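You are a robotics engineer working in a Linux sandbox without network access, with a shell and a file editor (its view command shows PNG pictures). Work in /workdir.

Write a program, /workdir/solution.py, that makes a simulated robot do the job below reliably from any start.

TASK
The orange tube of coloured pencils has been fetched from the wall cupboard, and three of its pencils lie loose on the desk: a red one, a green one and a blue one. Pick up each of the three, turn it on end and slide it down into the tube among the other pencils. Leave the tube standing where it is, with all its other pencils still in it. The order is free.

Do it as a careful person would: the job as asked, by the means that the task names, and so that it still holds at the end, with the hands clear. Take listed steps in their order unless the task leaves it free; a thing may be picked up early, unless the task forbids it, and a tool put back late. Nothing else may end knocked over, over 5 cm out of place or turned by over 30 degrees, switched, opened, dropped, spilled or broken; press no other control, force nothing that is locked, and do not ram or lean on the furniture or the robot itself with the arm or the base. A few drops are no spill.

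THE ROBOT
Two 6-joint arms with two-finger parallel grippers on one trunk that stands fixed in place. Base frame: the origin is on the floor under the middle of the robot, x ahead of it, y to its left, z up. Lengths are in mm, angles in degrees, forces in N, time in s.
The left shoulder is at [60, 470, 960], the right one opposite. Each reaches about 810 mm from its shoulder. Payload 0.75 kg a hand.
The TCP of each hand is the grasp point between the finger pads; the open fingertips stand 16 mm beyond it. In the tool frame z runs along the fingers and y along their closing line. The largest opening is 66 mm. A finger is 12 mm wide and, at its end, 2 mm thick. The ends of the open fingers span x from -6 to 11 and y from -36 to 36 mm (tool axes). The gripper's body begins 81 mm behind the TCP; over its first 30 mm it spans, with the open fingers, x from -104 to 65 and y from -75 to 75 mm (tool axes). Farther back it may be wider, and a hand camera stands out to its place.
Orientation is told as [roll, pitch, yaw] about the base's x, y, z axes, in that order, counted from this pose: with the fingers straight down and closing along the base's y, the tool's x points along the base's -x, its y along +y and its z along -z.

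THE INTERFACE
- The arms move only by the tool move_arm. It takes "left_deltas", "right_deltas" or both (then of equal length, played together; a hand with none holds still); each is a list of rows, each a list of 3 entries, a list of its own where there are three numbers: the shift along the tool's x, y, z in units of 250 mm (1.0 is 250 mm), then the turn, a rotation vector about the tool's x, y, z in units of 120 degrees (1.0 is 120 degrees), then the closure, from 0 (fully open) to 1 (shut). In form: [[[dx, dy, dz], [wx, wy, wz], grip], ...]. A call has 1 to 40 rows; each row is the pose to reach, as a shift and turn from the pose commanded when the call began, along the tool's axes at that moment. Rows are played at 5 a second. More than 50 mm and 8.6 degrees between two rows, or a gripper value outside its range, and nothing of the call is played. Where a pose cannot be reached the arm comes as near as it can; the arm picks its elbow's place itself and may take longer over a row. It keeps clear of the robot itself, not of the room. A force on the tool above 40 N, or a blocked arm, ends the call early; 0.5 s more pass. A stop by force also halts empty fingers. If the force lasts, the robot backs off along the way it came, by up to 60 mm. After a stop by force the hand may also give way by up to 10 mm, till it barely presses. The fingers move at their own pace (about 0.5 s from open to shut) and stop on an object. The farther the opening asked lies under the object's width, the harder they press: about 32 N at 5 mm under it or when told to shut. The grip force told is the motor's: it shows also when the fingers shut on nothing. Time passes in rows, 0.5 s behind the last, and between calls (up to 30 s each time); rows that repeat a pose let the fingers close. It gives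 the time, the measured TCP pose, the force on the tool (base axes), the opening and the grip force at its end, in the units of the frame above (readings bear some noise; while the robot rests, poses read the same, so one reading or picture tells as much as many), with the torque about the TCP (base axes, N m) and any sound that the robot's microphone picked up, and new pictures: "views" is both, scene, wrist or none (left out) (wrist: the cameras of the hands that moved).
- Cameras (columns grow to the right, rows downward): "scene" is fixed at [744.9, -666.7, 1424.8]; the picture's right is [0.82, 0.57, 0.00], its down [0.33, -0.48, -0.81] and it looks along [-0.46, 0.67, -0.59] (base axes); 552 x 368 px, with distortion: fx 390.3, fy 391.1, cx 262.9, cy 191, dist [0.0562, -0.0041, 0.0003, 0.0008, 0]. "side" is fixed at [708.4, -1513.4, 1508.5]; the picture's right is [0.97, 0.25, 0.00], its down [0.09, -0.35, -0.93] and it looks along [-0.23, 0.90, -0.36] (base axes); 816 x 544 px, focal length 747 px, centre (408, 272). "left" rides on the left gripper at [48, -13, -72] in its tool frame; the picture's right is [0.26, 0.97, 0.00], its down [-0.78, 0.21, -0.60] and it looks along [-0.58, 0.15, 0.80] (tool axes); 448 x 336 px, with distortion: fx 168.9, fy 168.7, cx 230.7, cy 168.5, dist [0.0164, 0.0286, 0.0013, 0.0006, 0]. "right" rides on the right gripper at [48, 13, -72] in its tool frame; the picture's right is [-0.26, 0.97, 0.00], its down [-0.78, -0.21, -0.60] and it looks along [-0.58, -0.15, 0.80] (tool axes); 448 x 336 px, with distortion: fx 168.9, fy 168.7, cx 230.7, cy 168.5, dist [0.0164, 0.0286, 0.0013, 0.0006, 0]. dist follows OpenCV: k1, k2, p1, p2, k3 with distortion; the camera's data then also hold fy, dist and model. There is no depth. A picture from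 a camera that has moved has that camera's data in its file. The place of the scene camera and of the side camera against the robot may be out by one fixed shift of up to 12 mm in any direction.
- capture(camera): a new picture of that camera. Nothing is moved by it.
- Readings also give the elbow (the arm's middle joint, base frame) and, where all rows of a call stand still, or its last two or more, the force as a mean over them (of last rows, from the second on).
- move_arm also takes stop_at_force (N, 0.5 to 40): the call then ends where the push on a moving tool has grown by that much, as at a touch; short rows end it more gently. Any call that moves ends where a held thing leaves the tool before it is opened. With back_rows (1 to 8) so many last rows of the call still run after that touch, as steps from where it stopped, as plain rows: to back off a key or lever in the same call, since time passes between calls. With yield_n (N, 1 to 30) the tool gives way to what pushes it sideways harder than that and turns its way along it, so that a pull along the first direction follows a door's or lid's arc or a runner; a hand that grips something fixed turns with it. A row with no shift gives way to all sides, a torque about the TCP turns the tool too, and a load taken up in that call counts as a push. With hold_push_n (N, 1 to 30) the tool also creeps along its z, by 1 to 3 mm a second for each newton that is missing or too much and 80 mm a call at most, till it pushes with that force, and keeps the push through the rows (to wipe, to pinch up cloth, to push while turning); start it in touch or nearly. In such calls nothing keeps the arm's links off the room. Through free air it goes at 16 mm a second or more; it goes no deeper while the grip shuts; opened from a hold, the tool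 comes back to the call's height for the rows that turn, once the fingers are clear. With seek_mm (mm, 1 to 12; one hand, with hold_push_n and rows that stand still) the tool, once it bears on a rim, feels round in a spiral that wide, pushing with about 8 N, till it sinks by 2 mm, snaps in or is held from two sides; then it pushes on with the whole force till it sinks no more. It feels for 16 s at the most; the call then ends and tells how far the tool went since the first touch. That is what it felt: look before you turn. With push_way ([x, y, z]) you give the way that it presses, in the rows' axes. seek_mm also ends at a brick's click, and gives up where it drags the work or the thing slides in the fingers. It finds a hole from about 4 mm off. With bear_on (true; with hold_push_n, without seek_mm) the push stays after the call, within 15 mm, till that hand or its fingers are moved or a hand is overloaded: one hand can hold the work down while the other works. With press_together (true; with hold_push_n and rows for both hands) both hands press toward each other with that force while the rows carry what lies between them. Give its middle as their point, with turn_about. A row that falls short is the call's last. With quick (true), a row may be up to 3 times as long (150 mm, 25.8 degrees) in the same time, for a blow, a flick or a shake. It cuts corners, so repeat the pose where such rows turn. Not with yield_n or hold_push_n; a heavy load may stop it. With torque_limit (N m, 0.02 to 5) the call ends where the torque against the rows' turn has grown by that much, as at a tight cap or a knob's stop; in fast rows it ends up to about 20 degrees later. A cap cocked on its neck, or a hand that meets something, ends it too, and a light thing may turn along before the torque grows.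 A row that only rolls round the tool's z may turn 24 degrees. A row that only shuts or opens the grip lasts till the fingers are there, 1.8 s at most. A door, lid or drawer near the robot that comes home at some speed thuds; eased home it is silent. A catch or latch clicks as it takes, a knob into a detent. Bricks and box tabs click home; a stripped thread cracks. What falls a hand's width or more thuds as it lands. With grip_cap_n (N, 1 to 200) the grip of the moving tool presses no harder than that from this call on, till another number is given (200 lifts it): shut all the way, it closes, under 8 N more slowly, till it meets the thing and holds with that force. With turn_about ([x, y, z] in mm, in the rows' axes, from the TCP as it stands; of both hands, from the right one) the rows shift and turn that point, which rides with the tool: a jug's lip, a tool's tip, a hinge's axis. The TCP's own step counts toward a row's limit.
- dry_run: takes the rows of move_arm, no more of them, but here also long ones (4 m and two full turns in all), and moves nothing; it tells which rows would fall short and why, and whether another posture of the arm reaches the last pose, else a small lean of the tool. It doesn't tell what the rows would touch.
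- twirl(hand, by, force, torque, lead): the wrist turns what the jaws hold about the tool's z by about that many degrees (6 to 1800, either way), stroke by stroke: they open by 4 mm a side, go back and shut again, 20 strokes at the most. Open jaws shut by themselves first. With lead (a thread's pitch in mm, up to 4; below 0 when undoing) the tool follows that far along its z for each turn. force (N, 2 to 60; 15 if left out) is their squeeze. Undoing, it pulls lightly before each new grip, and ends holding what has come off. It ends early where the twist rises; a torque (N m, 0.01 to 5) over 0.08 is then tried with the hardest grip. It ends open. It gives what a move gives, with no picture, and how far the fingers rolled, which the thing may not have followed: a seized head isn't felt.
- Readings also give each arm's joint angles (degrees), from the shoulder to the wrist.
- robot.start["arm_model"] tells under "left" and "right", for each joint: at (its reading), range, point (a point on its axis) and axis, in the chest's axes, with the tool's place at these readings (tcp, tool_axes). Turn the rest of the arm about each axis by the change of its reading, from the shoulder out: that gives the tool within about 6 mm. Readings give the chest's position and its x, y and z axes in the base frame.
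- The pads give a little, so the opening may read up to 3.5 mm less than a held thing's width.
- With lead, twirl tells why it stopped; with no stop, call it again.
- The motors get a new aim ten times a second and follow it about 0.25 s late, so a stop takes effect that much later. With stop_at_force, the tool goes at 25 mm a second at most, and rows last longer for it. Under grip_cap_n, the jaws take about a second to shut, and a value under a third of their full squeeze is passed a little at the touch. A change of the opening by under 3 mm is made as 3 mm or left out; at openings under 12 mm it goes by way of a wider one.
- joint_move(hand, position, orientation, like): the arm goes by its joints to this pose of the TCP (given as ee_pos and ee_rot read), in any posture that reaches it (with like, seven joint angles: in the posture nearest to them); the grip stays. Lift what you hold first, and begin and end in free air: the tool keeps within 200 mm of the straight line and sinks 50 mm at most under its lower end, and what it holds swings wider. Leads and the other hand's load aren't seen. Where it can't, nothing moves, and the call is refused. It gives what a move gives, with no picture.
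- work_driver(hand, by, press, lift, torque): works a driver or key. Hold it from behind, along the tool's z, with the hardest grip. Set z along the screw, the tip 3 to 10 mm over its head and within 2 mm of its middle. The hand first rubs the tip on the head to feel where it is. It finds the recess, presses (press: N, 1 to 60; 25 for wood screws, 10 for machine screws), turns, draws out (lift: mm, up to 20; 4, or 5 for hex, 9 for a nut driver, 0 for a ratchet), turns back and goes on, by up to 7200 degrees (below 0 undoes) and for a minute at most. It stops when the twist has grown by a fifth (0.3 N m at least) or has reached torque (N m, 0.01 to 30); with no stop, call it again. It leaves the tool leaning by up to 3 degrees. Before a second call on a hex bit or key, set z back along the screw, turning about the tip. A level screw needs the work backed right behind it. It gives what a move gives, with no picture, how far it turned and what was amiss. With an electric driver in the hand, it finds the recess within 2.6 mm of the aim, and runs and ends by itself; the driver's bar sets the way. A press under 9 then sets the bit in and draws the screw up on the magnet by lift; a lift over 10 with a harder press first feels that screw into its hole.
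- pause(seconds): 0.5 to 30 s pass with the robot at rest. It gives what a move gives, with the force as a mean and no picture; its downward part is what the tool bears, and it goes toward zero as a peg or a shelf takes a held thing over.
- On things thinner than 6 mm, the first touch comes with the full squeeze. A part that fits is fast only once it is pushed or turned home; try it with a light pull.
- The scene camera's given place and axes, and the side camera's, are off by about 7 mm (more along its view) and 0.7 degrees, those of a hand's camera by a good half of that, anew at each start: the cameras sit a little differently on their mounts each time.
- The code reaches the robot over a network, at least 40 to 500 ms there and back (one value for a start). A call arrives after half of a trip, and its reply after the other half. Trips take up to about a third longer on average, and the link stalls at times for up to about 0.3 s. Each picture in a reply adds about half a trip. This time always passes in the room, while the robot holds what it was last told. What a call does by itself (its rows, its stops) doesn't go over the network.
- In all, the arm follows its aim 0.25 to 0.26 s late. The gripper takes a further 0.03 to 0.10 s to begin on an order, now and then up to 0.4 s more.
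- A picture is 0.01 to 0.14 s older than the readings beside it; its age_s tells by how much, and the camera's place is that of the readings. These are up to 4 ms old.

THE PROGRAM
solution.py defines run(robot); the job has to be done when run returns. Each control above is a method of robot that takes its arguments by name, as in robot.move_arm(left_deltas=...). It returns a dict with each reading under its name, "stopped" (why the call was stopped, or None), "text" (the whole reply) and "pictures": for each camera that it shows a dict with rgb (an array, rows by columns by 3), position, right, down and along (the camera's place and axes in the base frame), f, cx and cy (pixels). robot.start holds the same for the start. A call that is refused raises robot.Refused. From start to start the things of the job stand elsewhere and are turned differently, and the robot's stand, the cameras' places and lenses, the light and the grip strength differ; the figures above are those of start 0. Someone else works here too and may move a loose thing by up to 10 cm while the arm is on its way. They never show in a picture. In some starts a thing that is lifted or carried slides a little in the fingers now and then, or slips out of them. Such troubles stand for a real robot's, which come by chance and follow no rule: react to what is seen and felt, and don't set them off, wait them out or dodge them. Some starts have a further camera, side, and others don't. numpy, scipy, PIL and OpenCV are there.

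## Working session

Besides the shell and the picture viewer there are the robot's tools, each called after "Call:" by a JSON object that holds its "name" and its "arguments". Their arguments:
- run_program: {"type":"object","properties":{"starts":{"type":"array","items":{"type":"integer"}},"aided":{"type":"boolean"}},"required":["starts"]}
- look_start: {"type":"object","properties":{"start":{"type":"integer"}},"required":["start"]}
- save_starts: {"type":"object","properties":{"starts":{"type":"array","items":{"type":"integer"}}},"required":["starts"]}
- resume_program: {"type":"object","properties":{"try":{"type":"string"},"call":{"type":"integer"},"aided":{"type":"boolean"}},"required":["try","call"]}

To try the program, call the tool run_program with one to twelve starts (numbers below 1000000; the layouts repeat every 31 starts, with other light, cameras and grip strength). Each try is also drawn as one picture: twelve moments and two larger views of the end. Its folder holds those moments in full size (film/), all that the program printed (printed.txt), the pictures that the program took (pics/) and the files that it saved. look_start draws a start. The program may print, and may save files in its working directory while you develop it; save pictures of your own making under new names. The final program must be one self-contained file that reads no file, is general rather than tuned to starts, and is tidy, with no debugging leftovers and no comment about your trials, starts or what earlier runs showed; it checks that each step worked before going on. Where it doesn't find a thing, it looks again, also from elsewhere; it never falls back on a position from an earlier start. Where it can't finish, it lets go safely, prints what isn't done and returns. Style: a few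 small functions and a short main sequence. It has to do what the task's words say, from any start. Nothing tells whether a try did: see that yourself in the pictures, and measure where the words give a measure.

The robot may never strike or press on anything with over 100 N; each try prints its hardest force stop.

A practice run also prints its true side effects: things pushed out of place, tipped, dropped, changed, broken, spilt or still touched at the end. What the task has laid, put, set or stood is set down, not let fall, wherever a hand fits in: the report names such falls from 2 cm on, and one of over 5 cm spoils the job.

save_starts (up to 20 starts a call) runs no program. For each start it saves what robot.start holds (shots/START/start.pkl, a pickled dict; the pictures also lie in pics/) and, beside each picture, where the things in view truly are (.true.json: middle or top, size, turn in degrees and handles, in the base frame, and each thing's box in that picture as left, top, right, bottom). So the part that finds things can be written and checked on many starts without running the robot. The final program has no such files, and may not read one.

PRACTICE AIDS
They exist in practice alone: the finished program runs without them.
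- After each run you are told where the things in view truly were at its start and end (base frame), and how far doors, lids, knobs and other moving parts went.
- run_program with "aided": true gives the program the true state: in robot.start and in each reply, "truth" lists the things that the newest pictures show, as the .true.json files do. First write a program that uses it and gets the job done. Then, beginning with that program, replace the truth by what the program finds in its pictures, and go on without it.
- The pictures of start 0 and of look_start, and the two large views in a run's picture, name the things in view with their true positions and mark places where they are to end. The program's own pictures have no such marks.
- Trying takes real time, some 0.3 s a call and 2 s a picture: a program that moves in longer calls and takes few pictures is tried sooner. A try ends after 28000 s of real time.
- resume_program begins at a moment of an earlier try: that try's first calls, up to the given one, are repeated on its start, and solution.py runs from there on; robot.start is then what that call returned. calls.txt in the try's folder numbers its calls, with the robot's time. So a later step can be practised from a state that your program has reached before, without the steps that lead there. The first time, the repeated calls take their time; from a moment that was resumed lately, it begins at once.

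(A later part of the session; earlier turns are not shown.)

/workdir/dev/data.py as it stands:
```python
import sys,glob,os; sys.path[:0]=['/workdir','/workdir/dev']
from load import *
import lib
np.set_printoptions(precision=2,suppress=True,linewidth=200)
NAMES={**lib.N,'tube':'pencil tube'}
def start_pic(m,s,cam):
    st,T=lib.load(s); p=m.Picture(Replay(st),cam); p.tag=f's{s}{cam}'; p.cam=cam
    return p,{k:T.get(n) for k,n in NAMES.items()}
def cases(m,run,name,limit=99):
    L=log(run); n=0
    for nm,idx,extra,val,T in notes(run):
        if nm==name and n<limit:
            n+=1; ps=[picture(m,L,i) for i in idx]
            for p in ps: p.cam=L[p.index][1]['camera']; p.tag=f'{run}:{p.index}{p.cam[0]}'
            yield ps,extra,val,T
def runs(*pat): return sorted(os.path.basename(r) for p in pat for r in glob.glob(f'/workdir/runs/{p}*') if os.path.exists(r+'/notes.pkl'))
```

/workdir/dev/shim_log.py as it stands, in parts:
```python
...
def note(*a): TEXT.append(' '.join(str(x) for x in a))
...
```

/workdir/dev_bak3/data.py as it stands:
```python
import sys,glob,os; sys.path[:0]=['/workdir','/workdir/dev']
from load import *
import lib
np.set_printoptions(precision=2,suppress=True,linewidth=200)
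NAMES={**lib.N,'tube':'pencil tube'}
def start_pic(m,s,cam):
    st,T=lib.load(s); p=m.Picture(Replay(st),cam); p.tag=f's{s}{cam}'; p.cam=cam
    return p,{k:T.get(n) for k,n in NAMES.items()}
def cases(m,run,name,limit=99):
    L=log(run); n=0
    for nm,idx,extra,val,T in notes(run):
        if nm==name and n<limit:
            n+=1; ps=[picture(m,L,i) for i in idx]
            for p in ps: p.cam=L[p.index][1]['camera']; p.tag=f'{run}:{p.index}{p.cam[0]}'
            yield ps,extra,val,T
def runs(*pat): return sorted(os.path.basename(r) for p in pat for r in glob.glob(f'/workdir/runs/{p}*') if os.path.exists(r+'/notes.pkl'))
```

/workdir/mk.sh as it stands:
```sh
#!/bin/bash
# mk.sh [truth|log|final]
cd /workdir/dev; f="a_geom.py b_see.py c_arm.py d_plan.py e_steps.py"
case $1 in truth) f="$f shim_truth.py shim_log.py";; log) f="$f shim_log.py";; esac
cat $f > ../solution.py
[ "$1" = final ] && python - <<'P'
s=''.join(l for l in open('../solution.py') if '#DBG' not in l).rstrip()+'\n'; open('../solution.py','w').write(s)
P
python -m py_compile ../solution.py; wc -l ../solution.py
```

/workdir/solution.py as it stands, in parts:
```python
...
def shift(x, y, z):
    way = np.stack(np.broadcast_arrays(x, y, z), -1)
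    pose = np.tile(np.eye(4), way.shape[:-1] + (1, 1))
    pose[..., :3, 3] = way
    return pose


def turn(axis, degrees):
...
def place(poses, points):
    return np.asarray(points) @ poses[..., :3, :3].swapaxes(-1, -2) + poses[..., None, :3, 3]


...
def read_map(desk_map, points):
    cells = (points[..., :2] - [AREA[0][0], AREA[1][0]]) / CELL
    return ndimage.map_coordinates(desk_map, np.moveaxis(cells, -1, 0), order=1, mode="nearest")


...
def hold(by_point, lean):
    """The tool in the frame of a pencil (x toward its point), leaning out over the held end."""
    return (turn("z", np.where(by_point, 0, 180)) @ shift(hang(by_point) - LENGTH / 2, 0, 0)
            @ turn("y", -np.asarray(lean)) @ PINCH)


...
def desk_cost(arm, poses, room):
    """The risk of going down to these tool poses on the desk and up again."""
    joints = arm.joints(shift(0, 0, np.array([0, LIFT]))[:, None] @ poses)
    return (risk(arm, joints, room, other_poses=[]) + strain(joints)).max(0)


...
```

Call:
{"name": "run_program", "arguments": {"starts": [311,313,315,316,317,320,322,325,328,329,335,338]}}

```text
start 311: the program ran to its end; ended at 332 s after 157 calls; force stops 0; side effects: none; picture: runs/020_start311/film.png
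truly, at the start (base frame, mm): bright red coloured pencil middle [385.0, 215.0, 753.0], turned 90.0 degrees; pencil tube middle [382.0, 25.0, 833.0], turned 104.0 degrees; grass green coloured pencil middle [435.0, -154.0, 753.0], turned 90.0 degrees; royal blue coloured pencil middle [355.0, -285.0, 753.0], turned 90.0 degrees; teal coloured pencil middle [366.0, 39.0, 840.0], turned 138.0 degrees; dark purple coloured pencil middle [361.0, 24.0, 840.0], turned -177.0 degrees; lilac coloured pencil middle [372.0, 31.0, 841.0], turned 149.0 degrees; light pink coloured pencil middle [363.0, 16.0, 839.0], turned -155.0 degrees; peach coloured pencil middle [371.0, 22.0, 840.0], turned -166.0 degrees; lemon yellow coloured pencil middle [381.0, 46.0, 839.0], turned 93.0 degrees; dark brown coloured pencil middle [368.0, 9.0, 841.0], turned -132.0 degrees; navy blue coloured pencil middle [379.0, 36.0, 839.0], turned 104.0 degrees; ochre coloured pencil middle [376.0, 15.0, 841.0], turned -121.0 degrees; bright orange coloured pencil middle [389.0, 45.0, 840.0], turned 70.0 degrees; dark green coloured pencil middle [388.0, 35.0, 840.0], turned 59.0 degrees; mint coloured pencil middle [393.0, 28.0, 841.0], turned 14.0 degrees
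truly, at the end (base frame, mm): bright red coloured pencil middle [371.0, 20.0, 841.0], turned -103.0 degrees; pencil tube middle [381.0, 25.0, 833.0], turned 102.0 degrees; grass green coloured pencil middle [388.0, 19.0, 841.0], turned 89.0 degrees; royal blue coloured pencil middle [385.0, 39.0, 841.0], turned 83.0 degrees; lid middle [320.0, 685.0, 1161.0], turned 0.0 degrees; fan rotor middle [324.0, -522.0, 838.0], turned to -0.0 degrees (shut 0.0, open 360.0); glue bottle middle [320.0, 685.0, 1108.0], turned 0.0 degrees; lamp head middle [660.0, 446.0, 1206.0], turned to 0.0 degrees (shut 0.0, open 60.0); desk fan middle [327.0, -522.0, 809.0], turned -90.0 degrees; snack pouch middle [408.0, 687.0, 1128.0], turned 0.0 degrees; lid middle [566.0, 505.0, 923.0], turned -90.0 degrees; bright orange coloured pencil middle [388.0, 45.0, 840.0], turned 69.0 degrees; dark green coloured pencil middle [378.0, 40.0, 840.0], turned 78.0 degrees; beige coloured pencil middle [399.0, 37.0, 841.0], turned 25.0 degrees
truly, parts that move: fan rotor turns from 0 (shut) to 360 (open) degrees: -0 at the start, -0 to -0 on the way, -0 at the end; lamp head turns from 0 (shut) to 60 (open) degrees: 0 at the start, 0 to 0 on the way, 0 at the end; enter key slides from 0 (shut) to 3 (open) mm: -0 at the start, -0 to -0 on the way, -0 at the end; desk drawer slides from 0 (shut) to 320 (open) mm: 0 at the start, 0 to 0 on the way, 0 at the end; laptop lid turns from 0 (shut) to 114 (open) degrees: 114 at the start, 114 to 114 on the way, 114 at the end; left mouse button slides from 0 (shut) to 1 (open) mm: -0 at the start, -0 to -0 on the way, -0 at the end; fan button slides from 0 (shut) to 2 (open) mm: -0 at the start, -0 to -0 on the way, -0 at the end; phone stand plate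 turns from 0 (shut) to 50 (open) degrees: -0 at the start, -0 to -0 on the way, -0 at the end

start 313: the program ran to its end; ended at 331 s after 170 calls; force stops 0; side effects: none; picture: runs/020_start313/film.png
truly, at the start (base frame, mm): bright red coloured pencil middle [435.0, 215.0, 753.0], turned 90.0 degrees; pencil tube middle [527.0, 175.0, 833.0], turned 64.0 degrees; grass green coloured pencil middle [485.0, -154.0, 753.0], turned 90.0 degrees; royal blue coloured pencil middle [405.0, -285.0, 753.0], turned 90.0 degrees; dark brown coloured pencil middle [506.0, 172.0, 841.0], turned -172.0 degrees; black coloured pencil middle [509.0, 164.0, 840.0], turned -150.0 degrees; light pink coloured pencil middle [507.0, 180.0, 839.0], turned 165.0 degrees; grey coloured pencil middle [514.0, 158.0, 841.0], turned -127.0 degrees; dark purple coloured pencil middle [510.0, 188.0, 840.0], turned 143.0 degrees; ochre coloured pencil middle [516.0, 171.0, 841.0], turned -161.0 degrees; peach coloured pencil middle [516.0, 180.0, 840.0], turned 154.0 degrees; white coloured pencil middle [522.0, 155.0, 840.0], turned -105.0 degrees; magenta coloured pencil middle [522.0, 164.0, 840.0], turned -116.0 degrees; lilac coloured pencil middle [523.0, 186.0, 841.0], turned 109.0 degrees; dark red coloured pencil middle [530.0, 154.0, 839.0], turned -82.0 degrees; teal coloured pencil middle [524.0, 196.0, 840.0], turned 98.0 degrees
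truly, at the end (base frame, mm): bright red coloured pencil middle [531.0, 177.0, 841.0], turned -56.0 degrees; pencil tube middle [527.0, 175.0, 833.0], turned 64.0 degrees; grass green coloured pencil middle [522.0, 173.0, 840.0], turned -57.0 degrees; royal blue coloured pencil middle [524.0, 180.0, 840.0], turned -56.0 degrees; lid middle [370.0, 685.0, 1161.0], turned 0.0 degrees; glue bottle middle [370.0, 685.0, 1108.0], turned 0.0 degrees; fan rotor middle [374.0, -522.0, 838.0], turned to -0.0 degrees (shut 0.0, open 360.0); dark purple coloured pencil middle [510.0, 188.0, 840.0], turned 143.0 degrees; light pink coloured pencil middle [506.0, 180.0, 839.0], turned 165.0 degrees; dark brown coloured pencil middle [505.0, 172.0, 841.0], turned -171.0 degrees; lilac coloured pencil middle [519.0, 190.0, 841.0], turned 109.0 degrees; ochre coloured pencil middle [512.0, 174.0, 842.0], turned -166.0 degrees; peach coloured pencil middle [516.0, 181.0, 840.0], turned 154.0 degrees; teal coloured pencil middle [524.0, 196.0, 840.0], turned 98.0 degrees; black coloured pencil middle [509.0, 164.0, 840.0], turned -150.0 degrees; grey coloured pencil middle [514.0, 157.0, 841.0], turned -127.0 degrees
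truly, parts that move: fan rotor turns from 0 (shut) to 360 (open) degrees: -0 at the start, -0 to -0 on the way, -0 at the end; fan button slides from 0 (shut) to 2 (open) mm: -0 at the start, -0 to -0 on the way, -0 at the end; left mouse button slides from 0 (shut) to 1 (open) mm: -0 at the start, -0 to -0 on the way, -0 at the end; phone stand plate turns from 0 (shut) to 50 (open) degrees: -0 at the start, -0 to -0 on the way, -0 at the end; lamp head turns from 0 (shut) to 60 (open) degrees: 0 at the start, 0 to 0 on the way, 0 at the end; laptop power button slides from 0 (shut) to 2 (open) mm: -0 at the start, -0 to -0 on the way, -0 at the end

start 315: the program ran to its end; ended at 313 s after 168 calls; force stops 0; side effects: none; picture: runs/020_start315/film.png
truly, at the start (base frame, mm): bright red coloured pencil middle [435.0, 265.0, 753.0], turned 90.0 degrees; pencil tube middle [505.0, 119.0, 833.0], turned -58.0 degrees; grass green coloured pencil middle [485.0, -104.0, 753.0], turned 90.0 degrees; royal blue coloured pencil middle [405.0, -235.0, 753.0], turned 90.0 degrees; mint coloured pencil middle [495.0, 113.0, 841.0], turned -147.0 degrees; lilac coloured pencil middle [516.0, 116.0, 841.0], turned -12.0 degrees
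truly, at the end (base frame, mm): bright red coloured pencil middle [508.0, 122.0, 841.0], turned -85.0 degrees; pencil tube middle [505.0, 119.0, 833.0], turned -58.0 degrees; grass green coloured pencil middle [502.0, 114.0, 841.0], turned -91.0 degrees; royal blue coloured pencil middle [515.0, 106.0, 841.0], turned -92.0 degrees; fan rotor middle [374.0, -472.0, 838.0], turned to -0.0 degrees (shut 0.0, open 360.0); desk fan middle [377.0, -472.0, 809.0], turned -90.0 degrees; lid middle [370.0, 735.0, 1161.0], turned 0.0 degrees; glue bottle middle [370.0, 735.0, 1108.0], turned 0.0 degrees
truly, parts that move: fan rotor turns from 0 (shut) to 360 (open) degrees: -0 at the start, -0 to -0 on the way, -0 at the end; enter key slides from 0 (shut) to 3 (open) mm: -0 at the start, -0 to -0 on the way, -0 at the end; lamp head turns from 0 (shut) to 60 (open) degrees: 0 at the start, 0 to 0 on the way, 0 at the end; desk drawer slides from 0 (shut) to 320 (open) mm: 0 at the start, 0 to 0 on the way, 0 at the end; laptop lid turns from 0 (shut) to 114 (open) degrees: 114 at the start, 114 to 114 on the way, 114 at the end; laptop power button slides from 0 (shut) to 2 (open) mm: -0 at the start, -0 to -0 on the way, -0 at the end; left mouse button slides from 0 (shut) to 1 (open) mm: -0 at the start, -0 to -0 on the way, -0 at the end; phone stand plate turns from 0 (shut) to 50 (open) degrees: -0 at the start, -0 to -0 on the way, -0 at the end

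start 316: the program ran to its end; ended at 275 s after 162 calls; force stops 0; side effects: none; picture: runs/020_start316/film.png
truly, at the start (base frame, mm): bright red coloured pencil middle [435.0, 215.0, 753.0], turned 90.0 degrees; pencil tube middle [454.0, -5.0, 833.0], turned 42.0 degrees; grass green coloured pencil middle [485.0, -154.0, 753.0], turned 90.0 degrees; royal blue coloured pencil middle [405.0, -285.0, 753.0], turned 90.0 degrees; peach coloured pencil middle [446.0, 4.0, 840.0], turned 132.0 degrees; magenta coloured pencil middle [445.0, -13.0, 840.0], turned -138.0 degrees; lilac coloured pencil middle [455.0, 7.0, 841.0], turned 87.0 degrees; teal coloured pencil middle [459.0, 16.0, 840.0], turned 76.0 degrees; beige coloured pencil middle [471.0, -18.0, 841.0], turned -36.0 degrees; dark green coloured pencil middle [466.0, -6.0, 840.0], turned -3.0 degrees; lemon yellow coloured pencil middle [472.0, 6.0, 839.0], turned 31.0 degrees; fan rotor middle [374.0, -522.0, 838.0], turned to -0.0 degrees (shut 0.0, open 360.0); desk fan middle [377.0, -522.0, 809.0], turned -90.0 degrees
truly, at the end (base frame, mm): bright red coloured pencil middle [455.0, -6.0, 841.0], turned -70.0 degrees; pencil tube middle [455.0, -5.0, 833.0], turned 41.0 degrees; grass green coloured pencil middle [466.0, -6.0, 841.0], turned 72.0 degrees; royal blue coloured pencil middle [466.0, 9.0, 841.0], turned 76.0 degrees; glue bottle middle [370.0, 685.0, 1108.0], turned 0.0 degrees; fan rotor middle [374.0, -522.0, 838.0], turned to -0.0 degrees (shut 0.0, open 360.0); desk fan middle [377.0, -522.0, 809.0], turned -90.0 degrees; snack pouch middle [458.0, 687.0, 1128.0], turned 0.0 degrees; lamp head middle [710.0, 446.0, 1206.0], turned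 to 0.0 degrees (shut 0.0, open 60.0); lid middle [616.0, 505.0, 923.0], turned -90.0 degrees
truly, parts that move: fan rotor turns from 0 (shut) to 360 (open) degrees: -0 at the start, -0 to -0 on the way, -0 at the end; lamp head turns from 0 (shut) to 60 (open) degrees: 0 at the start, 0 to 0 on the way, 0 at the end; enter key slides from 0 (shut) to 3 (open) mm: -0 at the start, -0 to -0 on the way, -0 at the end; desk drawer slides from 0 (shut) to 320 (open) mm: 0 at the start, 0 to 0 on the way, 0 at the end; laptop lid turns from 0 (shut) to 114 (open) degrees: 114 at the start, 114 to 114 on the way, 114 at the end; laptop power button slides from 0 (shut) to 2 (open) mm: -0 at the start, -0 to -0 on the way, -0 at the end; left mouse button slides from 0 (shut) to 1 (open) mm: -0 at the start, -0 to -0 on the way, -0 at the end; phone stand plate turns from 0 (shut) to 50 (open) degrees: -0 at the start, -0 to -0 on the way, -0 at the end

start 317: the program ran to its end; ended at 313 s after 175 calls; force stops 0; side effects: none; picture: runs/020_start317/film.png
truly, at the start (base frame, mm): bright red coloured pencil middle [435.0, 215.0, 753.0], turned 90.0 degrees; pencil tube middle [498.0, -2.0, 833.0], turned -48.0 degrees; grass green coloured pencil middle [485.0, -154.0, 753.0], turned 90.0 degrees; royal blue coloured pencil middle [405.0, -285.0, 753.0], turned 90.0 degrees; dark red coloured pencil middle [477.0, 3.0, 839.0], turned 166.0 degrees; grey coloured pencil middle [487.0, 16.0, 841.0], turned 121.0 degrees; sky blue coloured pencil middle [477.0, -5.0, 841.0], turned -172.0 degrees; lime green coloured pencil middle [480.0, -13.0, 840.0], turned -149.0 degrees; ochre coloured pencil middle [499.0, 10.0, 841.0],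 turned 87.0 degrees; mint coloured pencil middle [489.0, -10.0, 841.0], turned -138.0 degrees; beige coloured pencil middle [485.0, -19.0, 841.0], turned -127.0 degrees; dark green coloured pencil middle [497.0, -14.0, 840.0], turned -93.0 degrees; peach coloured pencil middle [507.0, 6.0, 840.0], turned 42.0 degrees; bright orange coloured pencil middle [501.0, -23.0, 840.0], turned -82.0 degrees; lilac coloured pencil middle [510.0, -3.0, 841.0], turned -3.0 degrees; navy blue coloured pencil middle [506.0, -11.0, 839.0], turned -48.0 degrees
truly, at the end (base frame, mm): bright red coloured pencil middle [494.0, 1.0, 841.0], turned -45.0 degrees; pencil tube middle [498.0, -2.0, 833.0], turned -48.0 degrees; grass green coloured pencil middle [491.0, -12.0, 841.0], turned 94.0 degrees; royal blue coloured pencil middle [503.0, -3.0, 841.0], turned 105.0 degrees; fan rotor middle [374.0, -522.0, 838.0], turned to -0.0 degrees (shut 0.0, open 360.0); lid middle [370.0, 685.0, 1161.0], turned 0.0 degrees; glue bottle middle [370.0, 685.0, 1108.0], turned 0.0 degrees; desk fan middle [377.0, -522.0, 809.0], turned -90.0 degrees; snack pouch middle [458.0, 687.0, 1128.0], turned 0.0 degrees; lamp head middle [710.0, 446.0, 1206.0], turned to 0.0 degrees (shut 0.0, open 60.0); lid middle [616.0, 505.0, 923.0], turned -90.0 degrees
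truly, parts that move: fan rotor turns from 0 (shut) to 360 (open) degrees: -0 at the start, -0 to -0 on the way, -0 at the end; lamp head turns from 0 (shut) to 60 (open) degrees: 0 at the start, 0 to 0 on the way, 0 at the end; enter key slides from 0 (shut) to 3 (open) mm: -0 at the start, -0 to -0 on the way, -0 at the end; bear charm turns from 0 (shut) to 70 (open) degrees: -0 at the start, -0 to -0 on the way, -0 at the end; charm strap turns from -70 (shut) to 70 (open) degrees: -0 at the start, -0 to -0 on the way, -0 at the end; left mouse button slides from 0 (shut) to 1 (open) mm: -0 at the start, -0 to -0 on the way, -0 at the end; laptop lid turns from 0 (shut) to 114 (open) degrees: 114 at the start, 114 to 114 on the way, 114 at the end

start 320: the program ran to its end; ended at 259 s after 148 calls; force stops 0; side effects: none; picture: runs/020_start320/film.png
truly, at the start (base frame, mm): bright red coloured pencil middle [435.0, 215.0, 753.0], turned 90.0 degrees; pencil tube middle [408.0, 39.0, 833.0], turned -179.0 degrees; grass green coloured pencil middle [485.0, -154.0, 753.0], turned 90.0 degrees; royal blue coloured pencil middle [405.0, -285.0, 753.0], turned 90.0 degrees; bright orange coloured pencil middle [390.0, 50.0, 840.0], turned 148.0 degrees; lemon yellow coloured pencil middle [387.0, 43.0, 839.0], turned 170.0 degrees; teal coloured pencil middle [391.0, 27.0, 840.0], turned -145.0 degrees; beige coloured pencil middle [403.0, 60.0, 841.0], turned 103.0 degrees; dark green coloured pencil middle [399.0, 47.0, 840.0], turned 137.0 degrees; navy blue coloured pencil middle [396.0, 39.0, 839.0], turned -178.0 degrees; lilac coloured pencil middle [400.0, 30.0, 841.0], turned -133.0 degrees; mint coloured pencil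 middle [408.0, 51.0, 841.0], turned 92.0 degrees; dark purple coloured pencil middle [404.0, 18.0, 840.0], turned -100.0 degrees; sky blue coloured pencil middle [419.0, 57.0, 841.0], turned 58.0 degrees; ochre coloured pencil middle [417.0, 31.0, 841.0], turned -43.0 degrees; magenta coloured pencil middle [420.0, 39.0, 840.0], turned 2.0 degrees
truly, at the end (base frame, mm): bright red coloured pencil middle [401.0, 44.0, 841.0], turned -109.0 degrees; pencil tube middle [408.0, 39.0, 833.0], turned -179.0 degrees; grass green coloured pencil middle [411.0, 39.0, 840.0], turned 135.0 degrees; royal blue coloured pencil middle [413.0, 46.0, 841.0], turned 77.0 degrees; lid middle [370.0, 685.0, 1161.0], turned 0.0 degrees; glue bottle middle [370.0, 685.0, 1108.0], turned 0.0 degrees; fan rotor middle [374.0, -522.0, 838.0], turned to -0.0 degrees (shut 0.0, open 360.0); desk fan middle [377.0, -522.0, 809.0], turned -90.0 degrees; snack pouch middle [458.0, 687.0, 1128.0], turned 0.0 degrees; lilac coloured pencil middle [400.0, 30.0, 841.0], turned -133.0 degrees; ochre coloured pencil middle [419.0, 28.0, 841.0], turned -58.0 degrees; lamp head middle [710.0, 446.0, 1206.0], turned to 0.0 degrees (shut 0.0, open 60.0); lid middle [616.0, 505.0, 923.0], turned -90.0 degrees
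truly, parts that move: fan rotor turns from 0 (shut) to 360 (open) degrees: -0 at the start, -0 to -0 on the way, -0 at the end; lamp head turns from 0 (shut) to 60 (open) degrees: 0 at the start, 0 to 0 on the way, 0 at the end; enter key slides from 0 (shut) to 3 (open) mm: -0 at the start, -0 to -0 on the way, -0 at the end; desk drawer slides from 0 (shut) to 320 (open) mm: 0 at the start, 0 to 0 on the way, 0 at the end; laptop lid turns from 0 (shut) to 114 (open) degrees: 114 at the start, 114 to 114 on the way, 114 at the end; left mouse button slides from 0 (shut) to 1 (open) mm: -0 at the start, -0 to -0 on the way, -0 at the end; fan button slides from 0 (shut) to 2 (open) mm: -0 at the start, -0 to -0 on the way, -0 at the end; phone stand plate turns from 0 (shut) to 50 (open) degrees: -0 at the start, -0 to -0 on the way, -0 at the end

start 322: the program ran to its end; ended at 264 s after 148 calls; force stops 0; side effects: none; picture: runs/020_start322/film.png
truly, at the start (base frame, mm): bright red coloured pencil middle [385.0, 215.0, 753.0], turned 90.0 degrees; pencil tube middle [385.0, 19.0, 833.0], turned -25.0 degrees; grass green coloured pencil middle [435.0, -154.0, 753.0], turned 90.0 degrees; royal blue coloured pencil middle [355.0, -285.0, 753.0], turned 90.0 degrees; grey coloured pencil middle [368.0, 32.0, 841.0], turned 144.0 degrees; white coloured pencil middle [364.0, 24.0, 840.0], turned 166.0 degrees; black coloured pencil middle [374.0, 37.0, 840.0], turned 121.0 degrees; dark red coloured pencil middle [364.0, 16.0, 839.0], turned -171.0 degrees; sky blue coloured pencil middle [367.0, 8.0, 841.0], turned -149.0 degrees; magenta coloured pencil middle [374.0, 24.0, 840.0], turned 155.0 degrees; ochre coloured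 pencil middle [381.0, 30.0, 841.0], turned 110.0 degrees; dark brown coloured pencil middle [382.0, 40.0, 841.0], turned 99.0 degrees; light brown coloured pencil middle [374.0, 15.0, 839.0], turned -160.0 degrees; lime green coloured pencil middle [372.0, 2.0, 840.0], turned -126.0 degrees; mint coloured pencil middle [380.0, 8.0, 841.0], turned -115.0 degrees; beige coloured pencil middle [380.0, -2.0, 841.0], turned -104.0 degrees
truly, at the end (base frame, mm): bright red coloured pencil middle [378.0, 14.0, 841.0], turned -89.0 degrees; pencil tube middle [385.0, 19.0, 833.0], turned -25.0 degrees; grass green coloured pencil middle [387.0, 4.0, 841.0], turned 83.0 degrees; royal blue coloured pencil middle [387.0, 23.0, 841.0], turned 87.0 degrees; lid middle [320.0, 685.0, 1161.0], turned 0.0 degrees; fan rotor middle [324.0, -522.0, 838.0], turned to -0.0 degrees (shut 0.0, open 360.0); lamp head middle [660.0, 446.0, 1206.0], turned to 0.0 degrees (shut 0.0, open 60.0); glue bottle middle [320.0, 685.0, 1108.0], turned 0.0 degrees; snack pouch middle [408.0, 687.0, 1128.0], turned 0.0 degrees; desk fan middle [327.0, -522.0, 809.0], turned -90.0 degrees; lid middle [566.0, 505.0, 923.0], turned -90.0 degrees
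truly, parts that move: lamp head turns from 0 (shut) to 60 (open) degrees: 0 at the start, 0 to 0 on the way, 0 at the end; fan rotor turns from 0 (shut) to 360 (open) degrees: -0 at the start, -0 to -0 on the way, -0 at the end; enter key slides from 0 (shut) to 3 (open) mm: -0 at the start, -0 to -0 on the way, -0 at the end; space key slides from 0 (shut) to 3 (open) mm: -0 at the start, -0 to -0 on the way, -0 at the end; laptop lid turns from 0 (shut) to 114 (open) degrees: 114 at the start, 114 to 114 on the way, 114 at the end; laptop power button slides from 0 (shut) to 2 (open) mm: -0 at the start, -0 to -0 on the way, -0 at the end; left mouse button slides from 0 (shut) to 1 (open) mm: -0 at the start, -0 to -0 on the way, -0 at the end; phone stand plate turns from 0 (shut) to 50 (open) degrees: -0 at the start, -0 to -0 on the way, -0 at the end

start 325: the program ran to its end; ended at 308 s after 186 calls; force stops 0; side effects: none; picture: runs/020_start325/film.png
truly, at the start (base frame, mm): bright red coloured pencil middle [385.0, 215.0, 753.0], turned 90.0 degrees; pencil tube middle [426.0, 26.0, 833.0], turned -175.0 degrees; grass green coloured pencil middle [435.0, -154.0, 753.0], turned 90.0 degrees; royal blue coloured pencil middle [355.0, -285.0, 753.0], turned 90.0 degrees; bright orange coloured pencil middle [407.0, 36.0, 840.0], turned 151.0 degrees; lemon yellow coloured pencil middle [405.0, 28.0, 839.0], turned 174.0 degrees; beige coloured pencil middle [420.0, 46.0, 841.0], turned 106.0 degrees; dark green coloured pencil middle [417.0, 34.0, 840.0], turned 140.0 degrees; teal coloured pencil middle [409.0, 13.0, 840.0], turned -141.0 degrees; mint coloured pencil middle [425.0, 38.0, 841.0], turned 95.0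 degrees; lilac coloured pencil middle [418.0, 17.0, 841.0], turned -130.0 degrees; peach coloured pencil middle [427.0, 14.0, 840.0], turned -85.0 degrees; dark purple coloured pencil middle [424.0, 5.0, 840.0], turned -96.0 degrees; ochre coloured pencil middle [435.0, 18.0, 841.0], turned -40.0 degrees; magenta coloured pencil middle [438.0, 27.0, 840.0], turned 5.0 degrees; dark brown coloured pencil middle [439.0, 9.0, 841.0], turned -51.0 degrees
truly, at the end (base frame, mm): bright red coloured pencil middle [427.0, 22.0, 841.0], turned -173.0 degrees; pencil tube middle [426.0, 26.0, 833.0], turned -175.0 degrees; grass green coloured pencil middle [423.0, 36.0, 841.0], turned 43.0 degrees; royal blue coloured pencil middle [436.0, 36.0, 841.0], turned 60.0 degrees; lamp head middle [660.0, 446.0, 1206.0], turned to 0.0 degrees (shut 0.0, open 60.0); fan rotor middle [324.0, -522.0, 838.0], turned to -0.0 degrees (shut 0.0, open 360.0); snack pouch middle [408.0, 687.0, 1128.0], turned 0.0 degrees; lid middle [566.0, 505.0, 923.0], turned -90.0 degrees; desk fan middle [327.0, -522.0, 809.0], turned -90.0 degrees; beige coloured pencil middle [420.0, 46.0, 841.0], turned 106.0 degrees; bright orange coloured pencil middle [407.0, 36.0, 840.0], turned 151.0 degrees; mint coloured pencil middle [429.0, 41.0, 841.0], turned 94.0 degrees; lilac coloured pencil middle [418.0, 17.0, 841.0], turned -130.0 degrees; teal coloured pencil middle [409.0, 13.0, 840.0], turned -142.0 degrees; grey coloured pencil middle [447.0, 24.0, 841.0], turned -7.0 degrees
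truly, parts that move: lamp head turns from 0 (shut) to 60 (open) degrees: 0 at the start, 0 to 0 on the way, 0 at the end; fan rotor turns from 0 (shut) to 360 (open) degrees: -0 at the start, -0 to -0 on the way, -0 at the end; enter key slides from 0 (shut) to 3 (open) mm: -0 at the start, -0 to -0 on the way, -0 at the end; laptop lid turns from 0 (shut) to 114 (open) degrees: 114 at the start, 114 to 114 on the way, 114 at the end; left mouse button slides from 0 (shut) to 1 (open) mm: -0 at the start, -0 to -0 on the way, -0 at the end; laptop power button slides from 0 (shut) to 2 (open) mm: -0 at the start, -0 to -0 on the way, -0 at the end
the left arm was stopped on its way
the red pencil has slipped out of the fingers
the left arm was stopped on its way
the red pencil has slipped out of the fingers

start 328: the program ran to its end; ended at 331 s after 161 calls; force stops 0; side effects: none; picture: runs/020_start328/film.png
truly, at the start (base frame, mm): bright red coloured pencil middle [385.0, 265.0, 753.0], turned 90.0 degrees; pencil tube middle [417.0, 93.0, 833.0], turned -90.0 degrees; grass green coloured pencil middle [435.0, -104.0, 753.0], turned 90.0 degrees; royal blue coloured pencil middle [355.0, -235.0, 753.0], turned 90.0 degrees; beige coloured pencil middle [396.0, 89.0, 841.0], turned -168.0 degrees; sky blue coloured pencil middle [399.0, 105.0, 841.0], turned 147.0 degrees; dark green coloured pencil middle [409.0, 85.0, 840.0], turned -134.0 degrees; magenta coloured pencil middle [417.0, 105.0, 840.0], turned 91.0 degrees; ochre coloured pencil middle [425.0, 101.0, 841.0], turned 46.0 degrees; peach coloured pencil middle [429.0, 93.0, 840.0], turned 1.0 degrees; teal coloured pencil middle [429.0, 75.0, 840.0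], turned -56.0 degrees; dark purple coloured pencil middle [438.0, 89.0, 840.0], turned -11.0 degrees
truly, at the end (base frame, mm): bright red coloured pencil middle [422.0, 91.0, 841.0], turned -65.0 degrees; pencil tube middle [417.0, 93.0, 833.0], turned -90.0 degrees; grass green coloured pencil middle [404.0, 95.0, 841.0], turned 65.0 degrees; royal blue coloured pencil middle [416.0, 97.0, 841.0], turned 74.0 degrees; fan rotor middle [324.0, -472.0, 838.0], turned to -0.0 degrees (shut 0.0, open 360.0); desk fan middle [327.0, -472.0, 809.0], turned -90.0 degrees; light brown coloured pencil middle [409.0, 103.0, 839.0], turned 135.0 degrees; ochre coloured pencil middle [426.0, 103.0, 842.0], turned 46.0 degrees; peach coloured pencil middle [429.0, 93.0, 840.0], turned 1.0 degrees; navy blue coloured pencil middle [418.0, 81.0, 839.0], turned -89.0 degrees; dark purple coloured pencil middle [438.0, 89.0, 840.0], turned -11.0 degrees; lamp head middle [660.0, 496.0, 1206.0], turned to 0.0 degrees (shut 0.0, open 60.0); lid middle [320.0, 735.0, 1161.0], turned 0.0 degrees; lid middle [566.0, 555.0, 923.0], turned -90.0 degrees; glue bottle middle [320.0, 735.0, 1108.0], turned 0.0 degrees
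truly, parts that move: lamp head turns from 0 (shut) to 60 (open) degrees: 0 at the start, 0 to 0 on the way, 0 at the end; fan rotor turns from 0 (shut) to 360 (open) degrees: -0 at the start, -0 to -0 on the way, -0 at the end; enter key slides from 0 (shut) to 3 (open) mm: -0 at the start, -0 to -0 on the way, -0 at the end; laptop lid turns from 0 (shut) to 114 (open) degrees: 114 at the start, 114 to 114 on the way, 114 at the end; laptop power button slides from 0 (shut) to 2 (open) mm: -0 at the start, -0 to -0 on the way, -0 at the end; left mouse button slides from 0 (shut) to 1 (open) mm: -0 at the start, -0 to -0 on the way, -0 at the end; fan button slides from 0 (shut) to 2 (open) mm: -0 at the start, -0 to -0 on the way, -0 at the end; phone stand plate turns from 0 (shut) to 50 (open) degrees: -0 at the start, -0 to -0 on the way, -0 at the end

start 329: the program ran to its end; ended at 307 s after 182 calls; force stops 0; side effects: none; picture: runs/020_start329/film.png
truly, at the start (base frame, mm): bright red coloured pencil middle [385.0, 265.0, 753.0], turned 90.0 degrees; pencil tube middle [459.0, 151.0, 833.0], turned -120.0 degrees; grass green coloured pencil middle [435.0, -104.0, 753.0], turned 90.0 degrees; royal blue coloured pencil middle [355.0, -235.0, 753.0], turned 90.0 degrees; beige coloured pencil middle [439.0, 158.0, 841.0], turned 162.0 degrees; sky blue coloured pencil middle [450.0, 170.0, 841.0], turned 117.0 degrees; mint coloured pencil middle [449.0, 157.0, 841.0], turned 150.0 degrees; dark green coloured pencil middle [448.0, 148.0, 840.0], turned -165.0 degrees; lemon yellow coloured pencil middle [445.0, 135.0, 839.0], turned -131.0 degrees; light brown coloured pencil middle [456.0, 162.0, 839.0], turned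 105.0 degrees; navy blue coloured pencil middle [453.0, 141.0, 839.0], turned -120.0 degrees; lilac coloured pencil middle [462.0, 140.0, 841.0], turned -75.0 degrees; white coloured pencil middle [466.0, 171.0, 840.0], turned 72.0 degrees; teal coloured pencil middle [460.0, 130.0, 840.0], turned -86.0 degrees; ochre coloured pencil middle [470.0, 154.0, 841.0], turned 15.0 degrees; grey coloured pencil middle [473.0, 167.0, 841.0], turned 49.0 degrees
truly, at the end (base frame, mm): bright red coloured pencil middle [460.0, 155.0, 841.0], turned -74.0 degrees; pencil tube middle [459.0, 151.0, 833.0], turned -120.0 degrees; grass green coloured pencil middle [464.0, 138.0, 841.0], turned -172.0 degrees; royal blue coloured pencil middle [455.0, 148.0, 841.0], turned 75.0 degrees; fan rotor middle [324.0, -472.0, 838.0], turned to -0.0 degrees (shut 0.0, open 360.0); sky blue coloured pencil middle [450.0, 170.0, 841.0], turned 117.0 degrees; desk fan middle [327.0, -472.0, 809.0], turned -90.0 degrees; magenta coloured pencil middle [467.0, 162.0, 840.0], turned 60.0 degrees; grey coloured pencil middle [473.0, 167.0, 841.0], turned 49.0 degrees; navy blue coloured pencil middle [448.0, 145.0, 839.0], turned -120.0 degrees; lemon yellow coloured pencil middle [445.0, 135.0, 839.0], turned -131.0 degrees; ochre coloured pencil middle [470.0, 154.0, 841.0], turned 15.0 degrees; teal coloured pencil middle [454.0, 137.0, 840.0], turned -90.0 degrees; peach coloured pencil middle [469.0, 145.0, 840.0], turned -30.0 degrees; dark brown coloured pencil middle [480.0, 152.0, 841.0], turned 4.0 degrees; lamp head middle [660.0, 496.0, 1206.0], turned to 0.0 degrees (shut 0.0, open 60.0)
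truly, parts that move: fan rotor turns from 0 (shut) to 360 (open) degrees: -0 at the start, -0 to -0 on the way, -0 at the end; enter key slides from 0 (shut) to 3 (open) mm: -0 at the start, -0 to -0 on the way, -0 at the end; laptop lid turns from 0 (shut) to 114 (open) degrees: 114 at the start, 114 to 114 on the way, 114 at the end; laptop power button slides from 0 (shut) to 2 (open) mm: -0 at the start, -0 to -0 on the way, -0 at the end; left mouse button slides from 0 (shut) to 1 (open) mm: -0 at the start, -0 to -0 on the way, -0 at the end; lamp head turns from 0 (shut) to 60 (open) degrees: 0 at the start, 0 to 0 on the way, 0 at the end; phone stand plate turns from 0 (shut) to 50 (open) degrees: -0 at the start, -0 to -0 on the way, -0 at the end
the right arm was stopped on its way
the green pencil has slipped out of the fingers

start 335: the program ran to its end; ended at 274 s after 151 calls; force stops 0; side effects: none; picture: runs/020_start335/film.png
truly, at the start (base frame, mm): bright red coloured pencil middle [435.0, 265.0, 753.0], turned 90.0 degrees; pencil tube middle [502.0, 45.0, 833.0], turned 84.0 degrees; grass green coloured pencil middle [485.0, -104.0, 753.0], turned 90.0 degrees; royal blue coloured pencil middle [405.0, -235.0, 753.0], turned 90.0 degrees; lilac coloured pencil middle [494.0, 54.0, 841.0], turned 130.0 degrees; navy blue coloured pencil middle [503.0, 57.0, 839.0], turned 85.0 degrees; dark green coloured pencil middle [511.0, 53.0, 840.0], turned 40.0 degrees; mint coloured pencil middle [514.0, 44.0, 841.0], turned -5.0 degrees; fan rotor middle [374.0, -472.0, 838.0], turned to -0.0 degrees (shut 0.0, open 360.0); desk fan middle [377.0, -472.0, 809.0], turned -90.0 degrees
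truly, at the end (base frame, mm): bright red coloured pencil middle [502.0, 41.0, 841.0], turned -105.0 degrees; pencil tube middle [502.0, 45.0, 833.0], turned 84.0 degrees; grass green coloured pencil middle [516.0, 45.0, 841.0], turned -118.0 degrees; royal blue coloured pencil middle [499.0, 55.0, 841.0], turned 99.0 degrees; fan rotor middle [374.0, -472.0, 838.0], turned to -0.0 degrees (shut 0.0, open 360.0); desk fan middle [377.0, -472.0, 809.0], turned -90.0 degrees
truly, parts that move: fan rotor turns from 0 (shut) to 360 (open) degrees: -0 at the start, -0 to -0 on the way, -0 at the end; enter key slides from 0 (shut) to 3 (open) mm: -0 at the start, -0 to -0 on the way, -0 at the end; lamp head turns from 0 (shut) to 60 (open) degrees: 0 at the start, 0 to 0 on the way, 0 at the end; desk drawer slides from 0 (shut) to 320 (open) mm: 0 at the start, 0 to 0 on the way, 0 at the end; laptop lid turns from 0 (shut) to 114 (open) degrees: 114 at the start, 114 to 114 on the way, 114 at the end; left mouse button slides from 0 (shut) to 1 (open) mm: -0 at the start, -0 to -0 on the way, -0 at the end; phone stand plate turns from 0 (shut) to 50 (open) degrees: -0 at the start, -0 to -0 on the way, -0 at the end; fan button slides from 0 (shut) to 2 (open) mm: -0 at the start, -0 to -0 on the way, -0 at the end

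start 338: the program ran to its end; ended at 284 s after 169 calls; force stops 0; side effects: none; picture: runs/020_start338/film.png
truly, at the start (base frame, mm): bright red coloured pencil middle [435.0, 265.0, 753.0], turned 90.0 degrees; pencil tube middle [361.0, 221.0, 833.0], turned 177.0 degrees; grass green coloured pencil middle [485.0, -104.0, 753.0], turned 90.0 degrees; royal blue coloured pencil middle [405.0, -235.0, 753.0], turned 90.0 degrees; teal coloured pencil middle [343.0, 210.0, 840.0], turned -149.0 degrees; dark purple coloured pencil middle [356.0, 200.0, 840.0], turned -104.0 degrees; lilac coloured pencil middle [352.0, 213.0, 841.0], turned -138.0 degrees; light pink coloured pencil middle [364.0, 200.0, 839.0], turned -82.0 degrees; peach coloured pencil middle [360.0, 209.0, 840.0], turned -93.0 degrees; navy blue coloured pencil middle [349.0, 222.0, 839.0], turned 177.0 degrees; dark brown coloured pencil middle [372.0, 203.0, 841.0], turned -59.0 degrees; ochre coloured pencil middle [369.0, 212.0, 841.0], turned -48.0 degrees; dark green coloured pencil middle [353.0, 230.0, 840.0], turned 132.0 degrees; black coloured pencil middle [378.0, 208.0, 840.0], turned -37.0 degrees; mint coloured pencil middle [362.0, 233.0, 841.0], turned 87.0 degrees; magenta coloured pencil middle [373.0, 220.0, 840.0], turned -3.0 degrees
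truly, at the end (base frame, mm): bright red coloured pencil middle [358.0, 228.0, 841.0], turned -114.0 degrees; pencil tube middle [361.0, 221.0, 833.0], turned 177.0 degrees; grass green coloured pencil middle [359.0, 207.0, 841.0], turned -87.0 degrees; royal blue coloured pencil middle [363.0, 221.0, 841.0], turned -113.0 degrees; beige coloured pencil middle [358.0, 242.0, 841.0], turned 98.0 degrees; mint coloured pencil middle [362.0, 235.0, 841.0], turned 87.0 degrees; lime green coloured pencil middle [366.0, 242.0, 840.0], turned 76.0 degrees; lilac coloured pencil middle [352.0, 213.0, 841.0], turned -138.0 degrees; teal coloured pencil middle [343.0, 210.0, 840.0], turned -149.0 degrees; magenta coloured pencil middle [373.0, 221.0, 840.0], turned -3.0 degrees; ochre coloured pencil middle [372.0, 213.0, 842.0], turned -48.0 degrees; dark purple coloured pencil middle [352.0, 202.0, 840.0], turned -104.0 degrees; peach coloured pencil middle [367.0, 208.0, 840.0], turned -71.0 degrees; fan rotor middle [374.0, -472.0, 838.0], turned to -0.0 degrees (shut 0.0, open 360.0); desk fan middle [377.0, -472.0, 809.0], turned -90.0 degrees; lid middle [370.0, 735.0, 1161.0], turned 0.0 degrees
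truly, parts that move: enter key slides from 0 (shut) to 3 (open) mm: -0 at the start, -0 to -0 on the way, -0 at the end; fan rotor turns from 0 (shut) to 360 (open) degrees: -0 at the start, -0 to -0 on the way, -0 at the end; desk drawer slides from 0 (shut) to 320 (open) mm: 0 at the start, 0 to 0 on the way, 0 at the end; space key slides from 0 (shut) to 3 (open) mm: -0 at the start, -0 to -0 on the way, -0 at the end; lamp head turns from 0 (shut) to 60 (open) degrees: 0 at the start, 0 to 0 on the way, 0 at the end; laptop lid turns from 0 (shut) to 114 (open) degrees: 114 at the start, 114 to 114 on the way, 114 at the end; left mouse button slides from 0 (shut) to 1 (open) mm: -0 at the start, -0 to -0 on the way, -0 at the end; laptop power button slides from 0 (shut) to 2 (open) mm: -0 at the start, -0 to -0 on the way, -0 at the end
```

View /workdir/runs/020_start325/film.png

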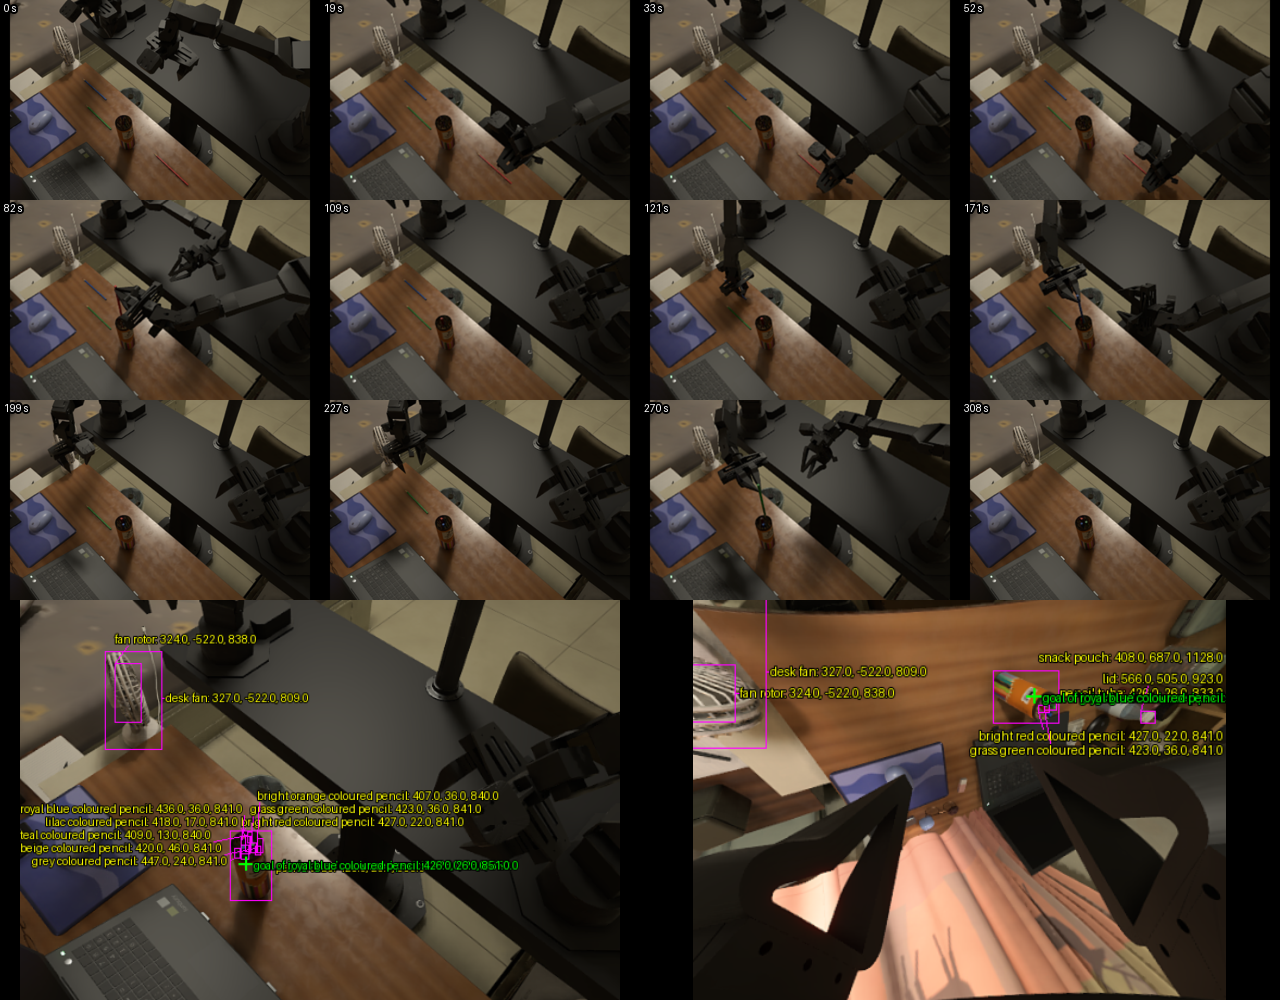

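```bash
cd /workdir; cp solution.py final_v1.py; cat dev/t_moved.py | head -40
```

```text
from data import *
for r in runs(*sys.argv[1:]):
    L=log(r); last={}; s=''; near={}
    for i,(nm,k,o) in enumerate(L):
        for h in ('left','right'):
            if h+'_ee_pos' in o:
                for n,(j,c) in last.items():
                    if np.linalg.norm(c-o[h+'_ee_pos'])<110 and o[h+'_ee_pos'][2]<790 or c[2]>760 and 'coloured' in n: near[n]=True
        for t in o.get('truth',[]):
            n=t['name']; c=np.array(t.get('centre') or t.get('top'))
            if n=='lid': continue
            if n in last and not near.get(n) and np.linalg.norm(c-last[n][1])>6: s+=f' {n[:12]} #{last[n][0]}-{i} {(c-last[n][1]).astype(int)}'
            last[n]=(i,c); near[n]=False
    if s: print(r,s)
```

```bash
cd /workdir && cat > dev/shim_move.py <<'E'

_S={}
def _r(arms):
    if 'r' not in _S: _S['r']=np.random.default_rng(int(abs(arms[0].robot.start['left_ee_pos'][0])*10)); _S['n']=0
    return _S['r']
def _wrong(r,room,P,lo,hi,ok=lambda Q:True):
    for _ in range(200):
        a=r.uniform(0,6.28); d=r.uniform(lo,hi); Q=shift(d*np.cos(a),d*np.sin(a),0)@P@turn('z',r.uniform(-20,20)); pts=place(Q,[(-87,0,0),(0,0,0),(87,0,0)])
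        if read_map(room.bare,pts).min()>20 and norm(pts[:,:2]-room.tube,axis=1).min()>60 and ok(Q): note('    WRONG pencil',(Q-P)[:2,3]); return Q
    return P
_hover=hover
def hover(arms,room):
    r=_r(arms); _S['n']+=1
    if _S['n']==1:
        for c in room.pencils: room.pencils[c]=_wrong(r,room,room.pencils[c],80,100)
    g,pose=_hover(arms,room)
    if _S['n'] in (2,4):
        H=hold(g.by_point,g.lean); room.pencils[g.colour]=Q=_wrong(r,room,room.pencils[g.colour],25,100,lambda Q:desk_cost(g.arm,[Q@H],room)[0]<3 and desk_cost(g.arm,[(Q@H+pose)/2],room)[0]<4); pose=Q@H
    return g,pose
_pick=pick_up
def pick_up(arms,room):
    g=_pick(arms,room); r=_r(arms)
    if g.tries and _S.setdefault('t',0)<2:
        _S['t']+=1
        for _ in range(200):
            a=r.uniform(0,6.28); t=room.tube+(100 if _S['t']==1 else r.uniform(40,80))*np.array([np.cos(a),np.sin(a)])
            if read_map(room.bare,t[None])[0]>15: note('    WRONG tube',t-room.tube); room.tube=t; break
    return g
E
./mk.sh log; cat dev/shim_move.py >> solution.py; python -m py_compile solution.py; python -c "print([s%31 for s in (403,405,406,407,411,414,417,422,424,433)])"
```

```text
950 ../solution.py
[0, 2, 3, 4, 8, 11, 14, 19, 21, 30]
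```

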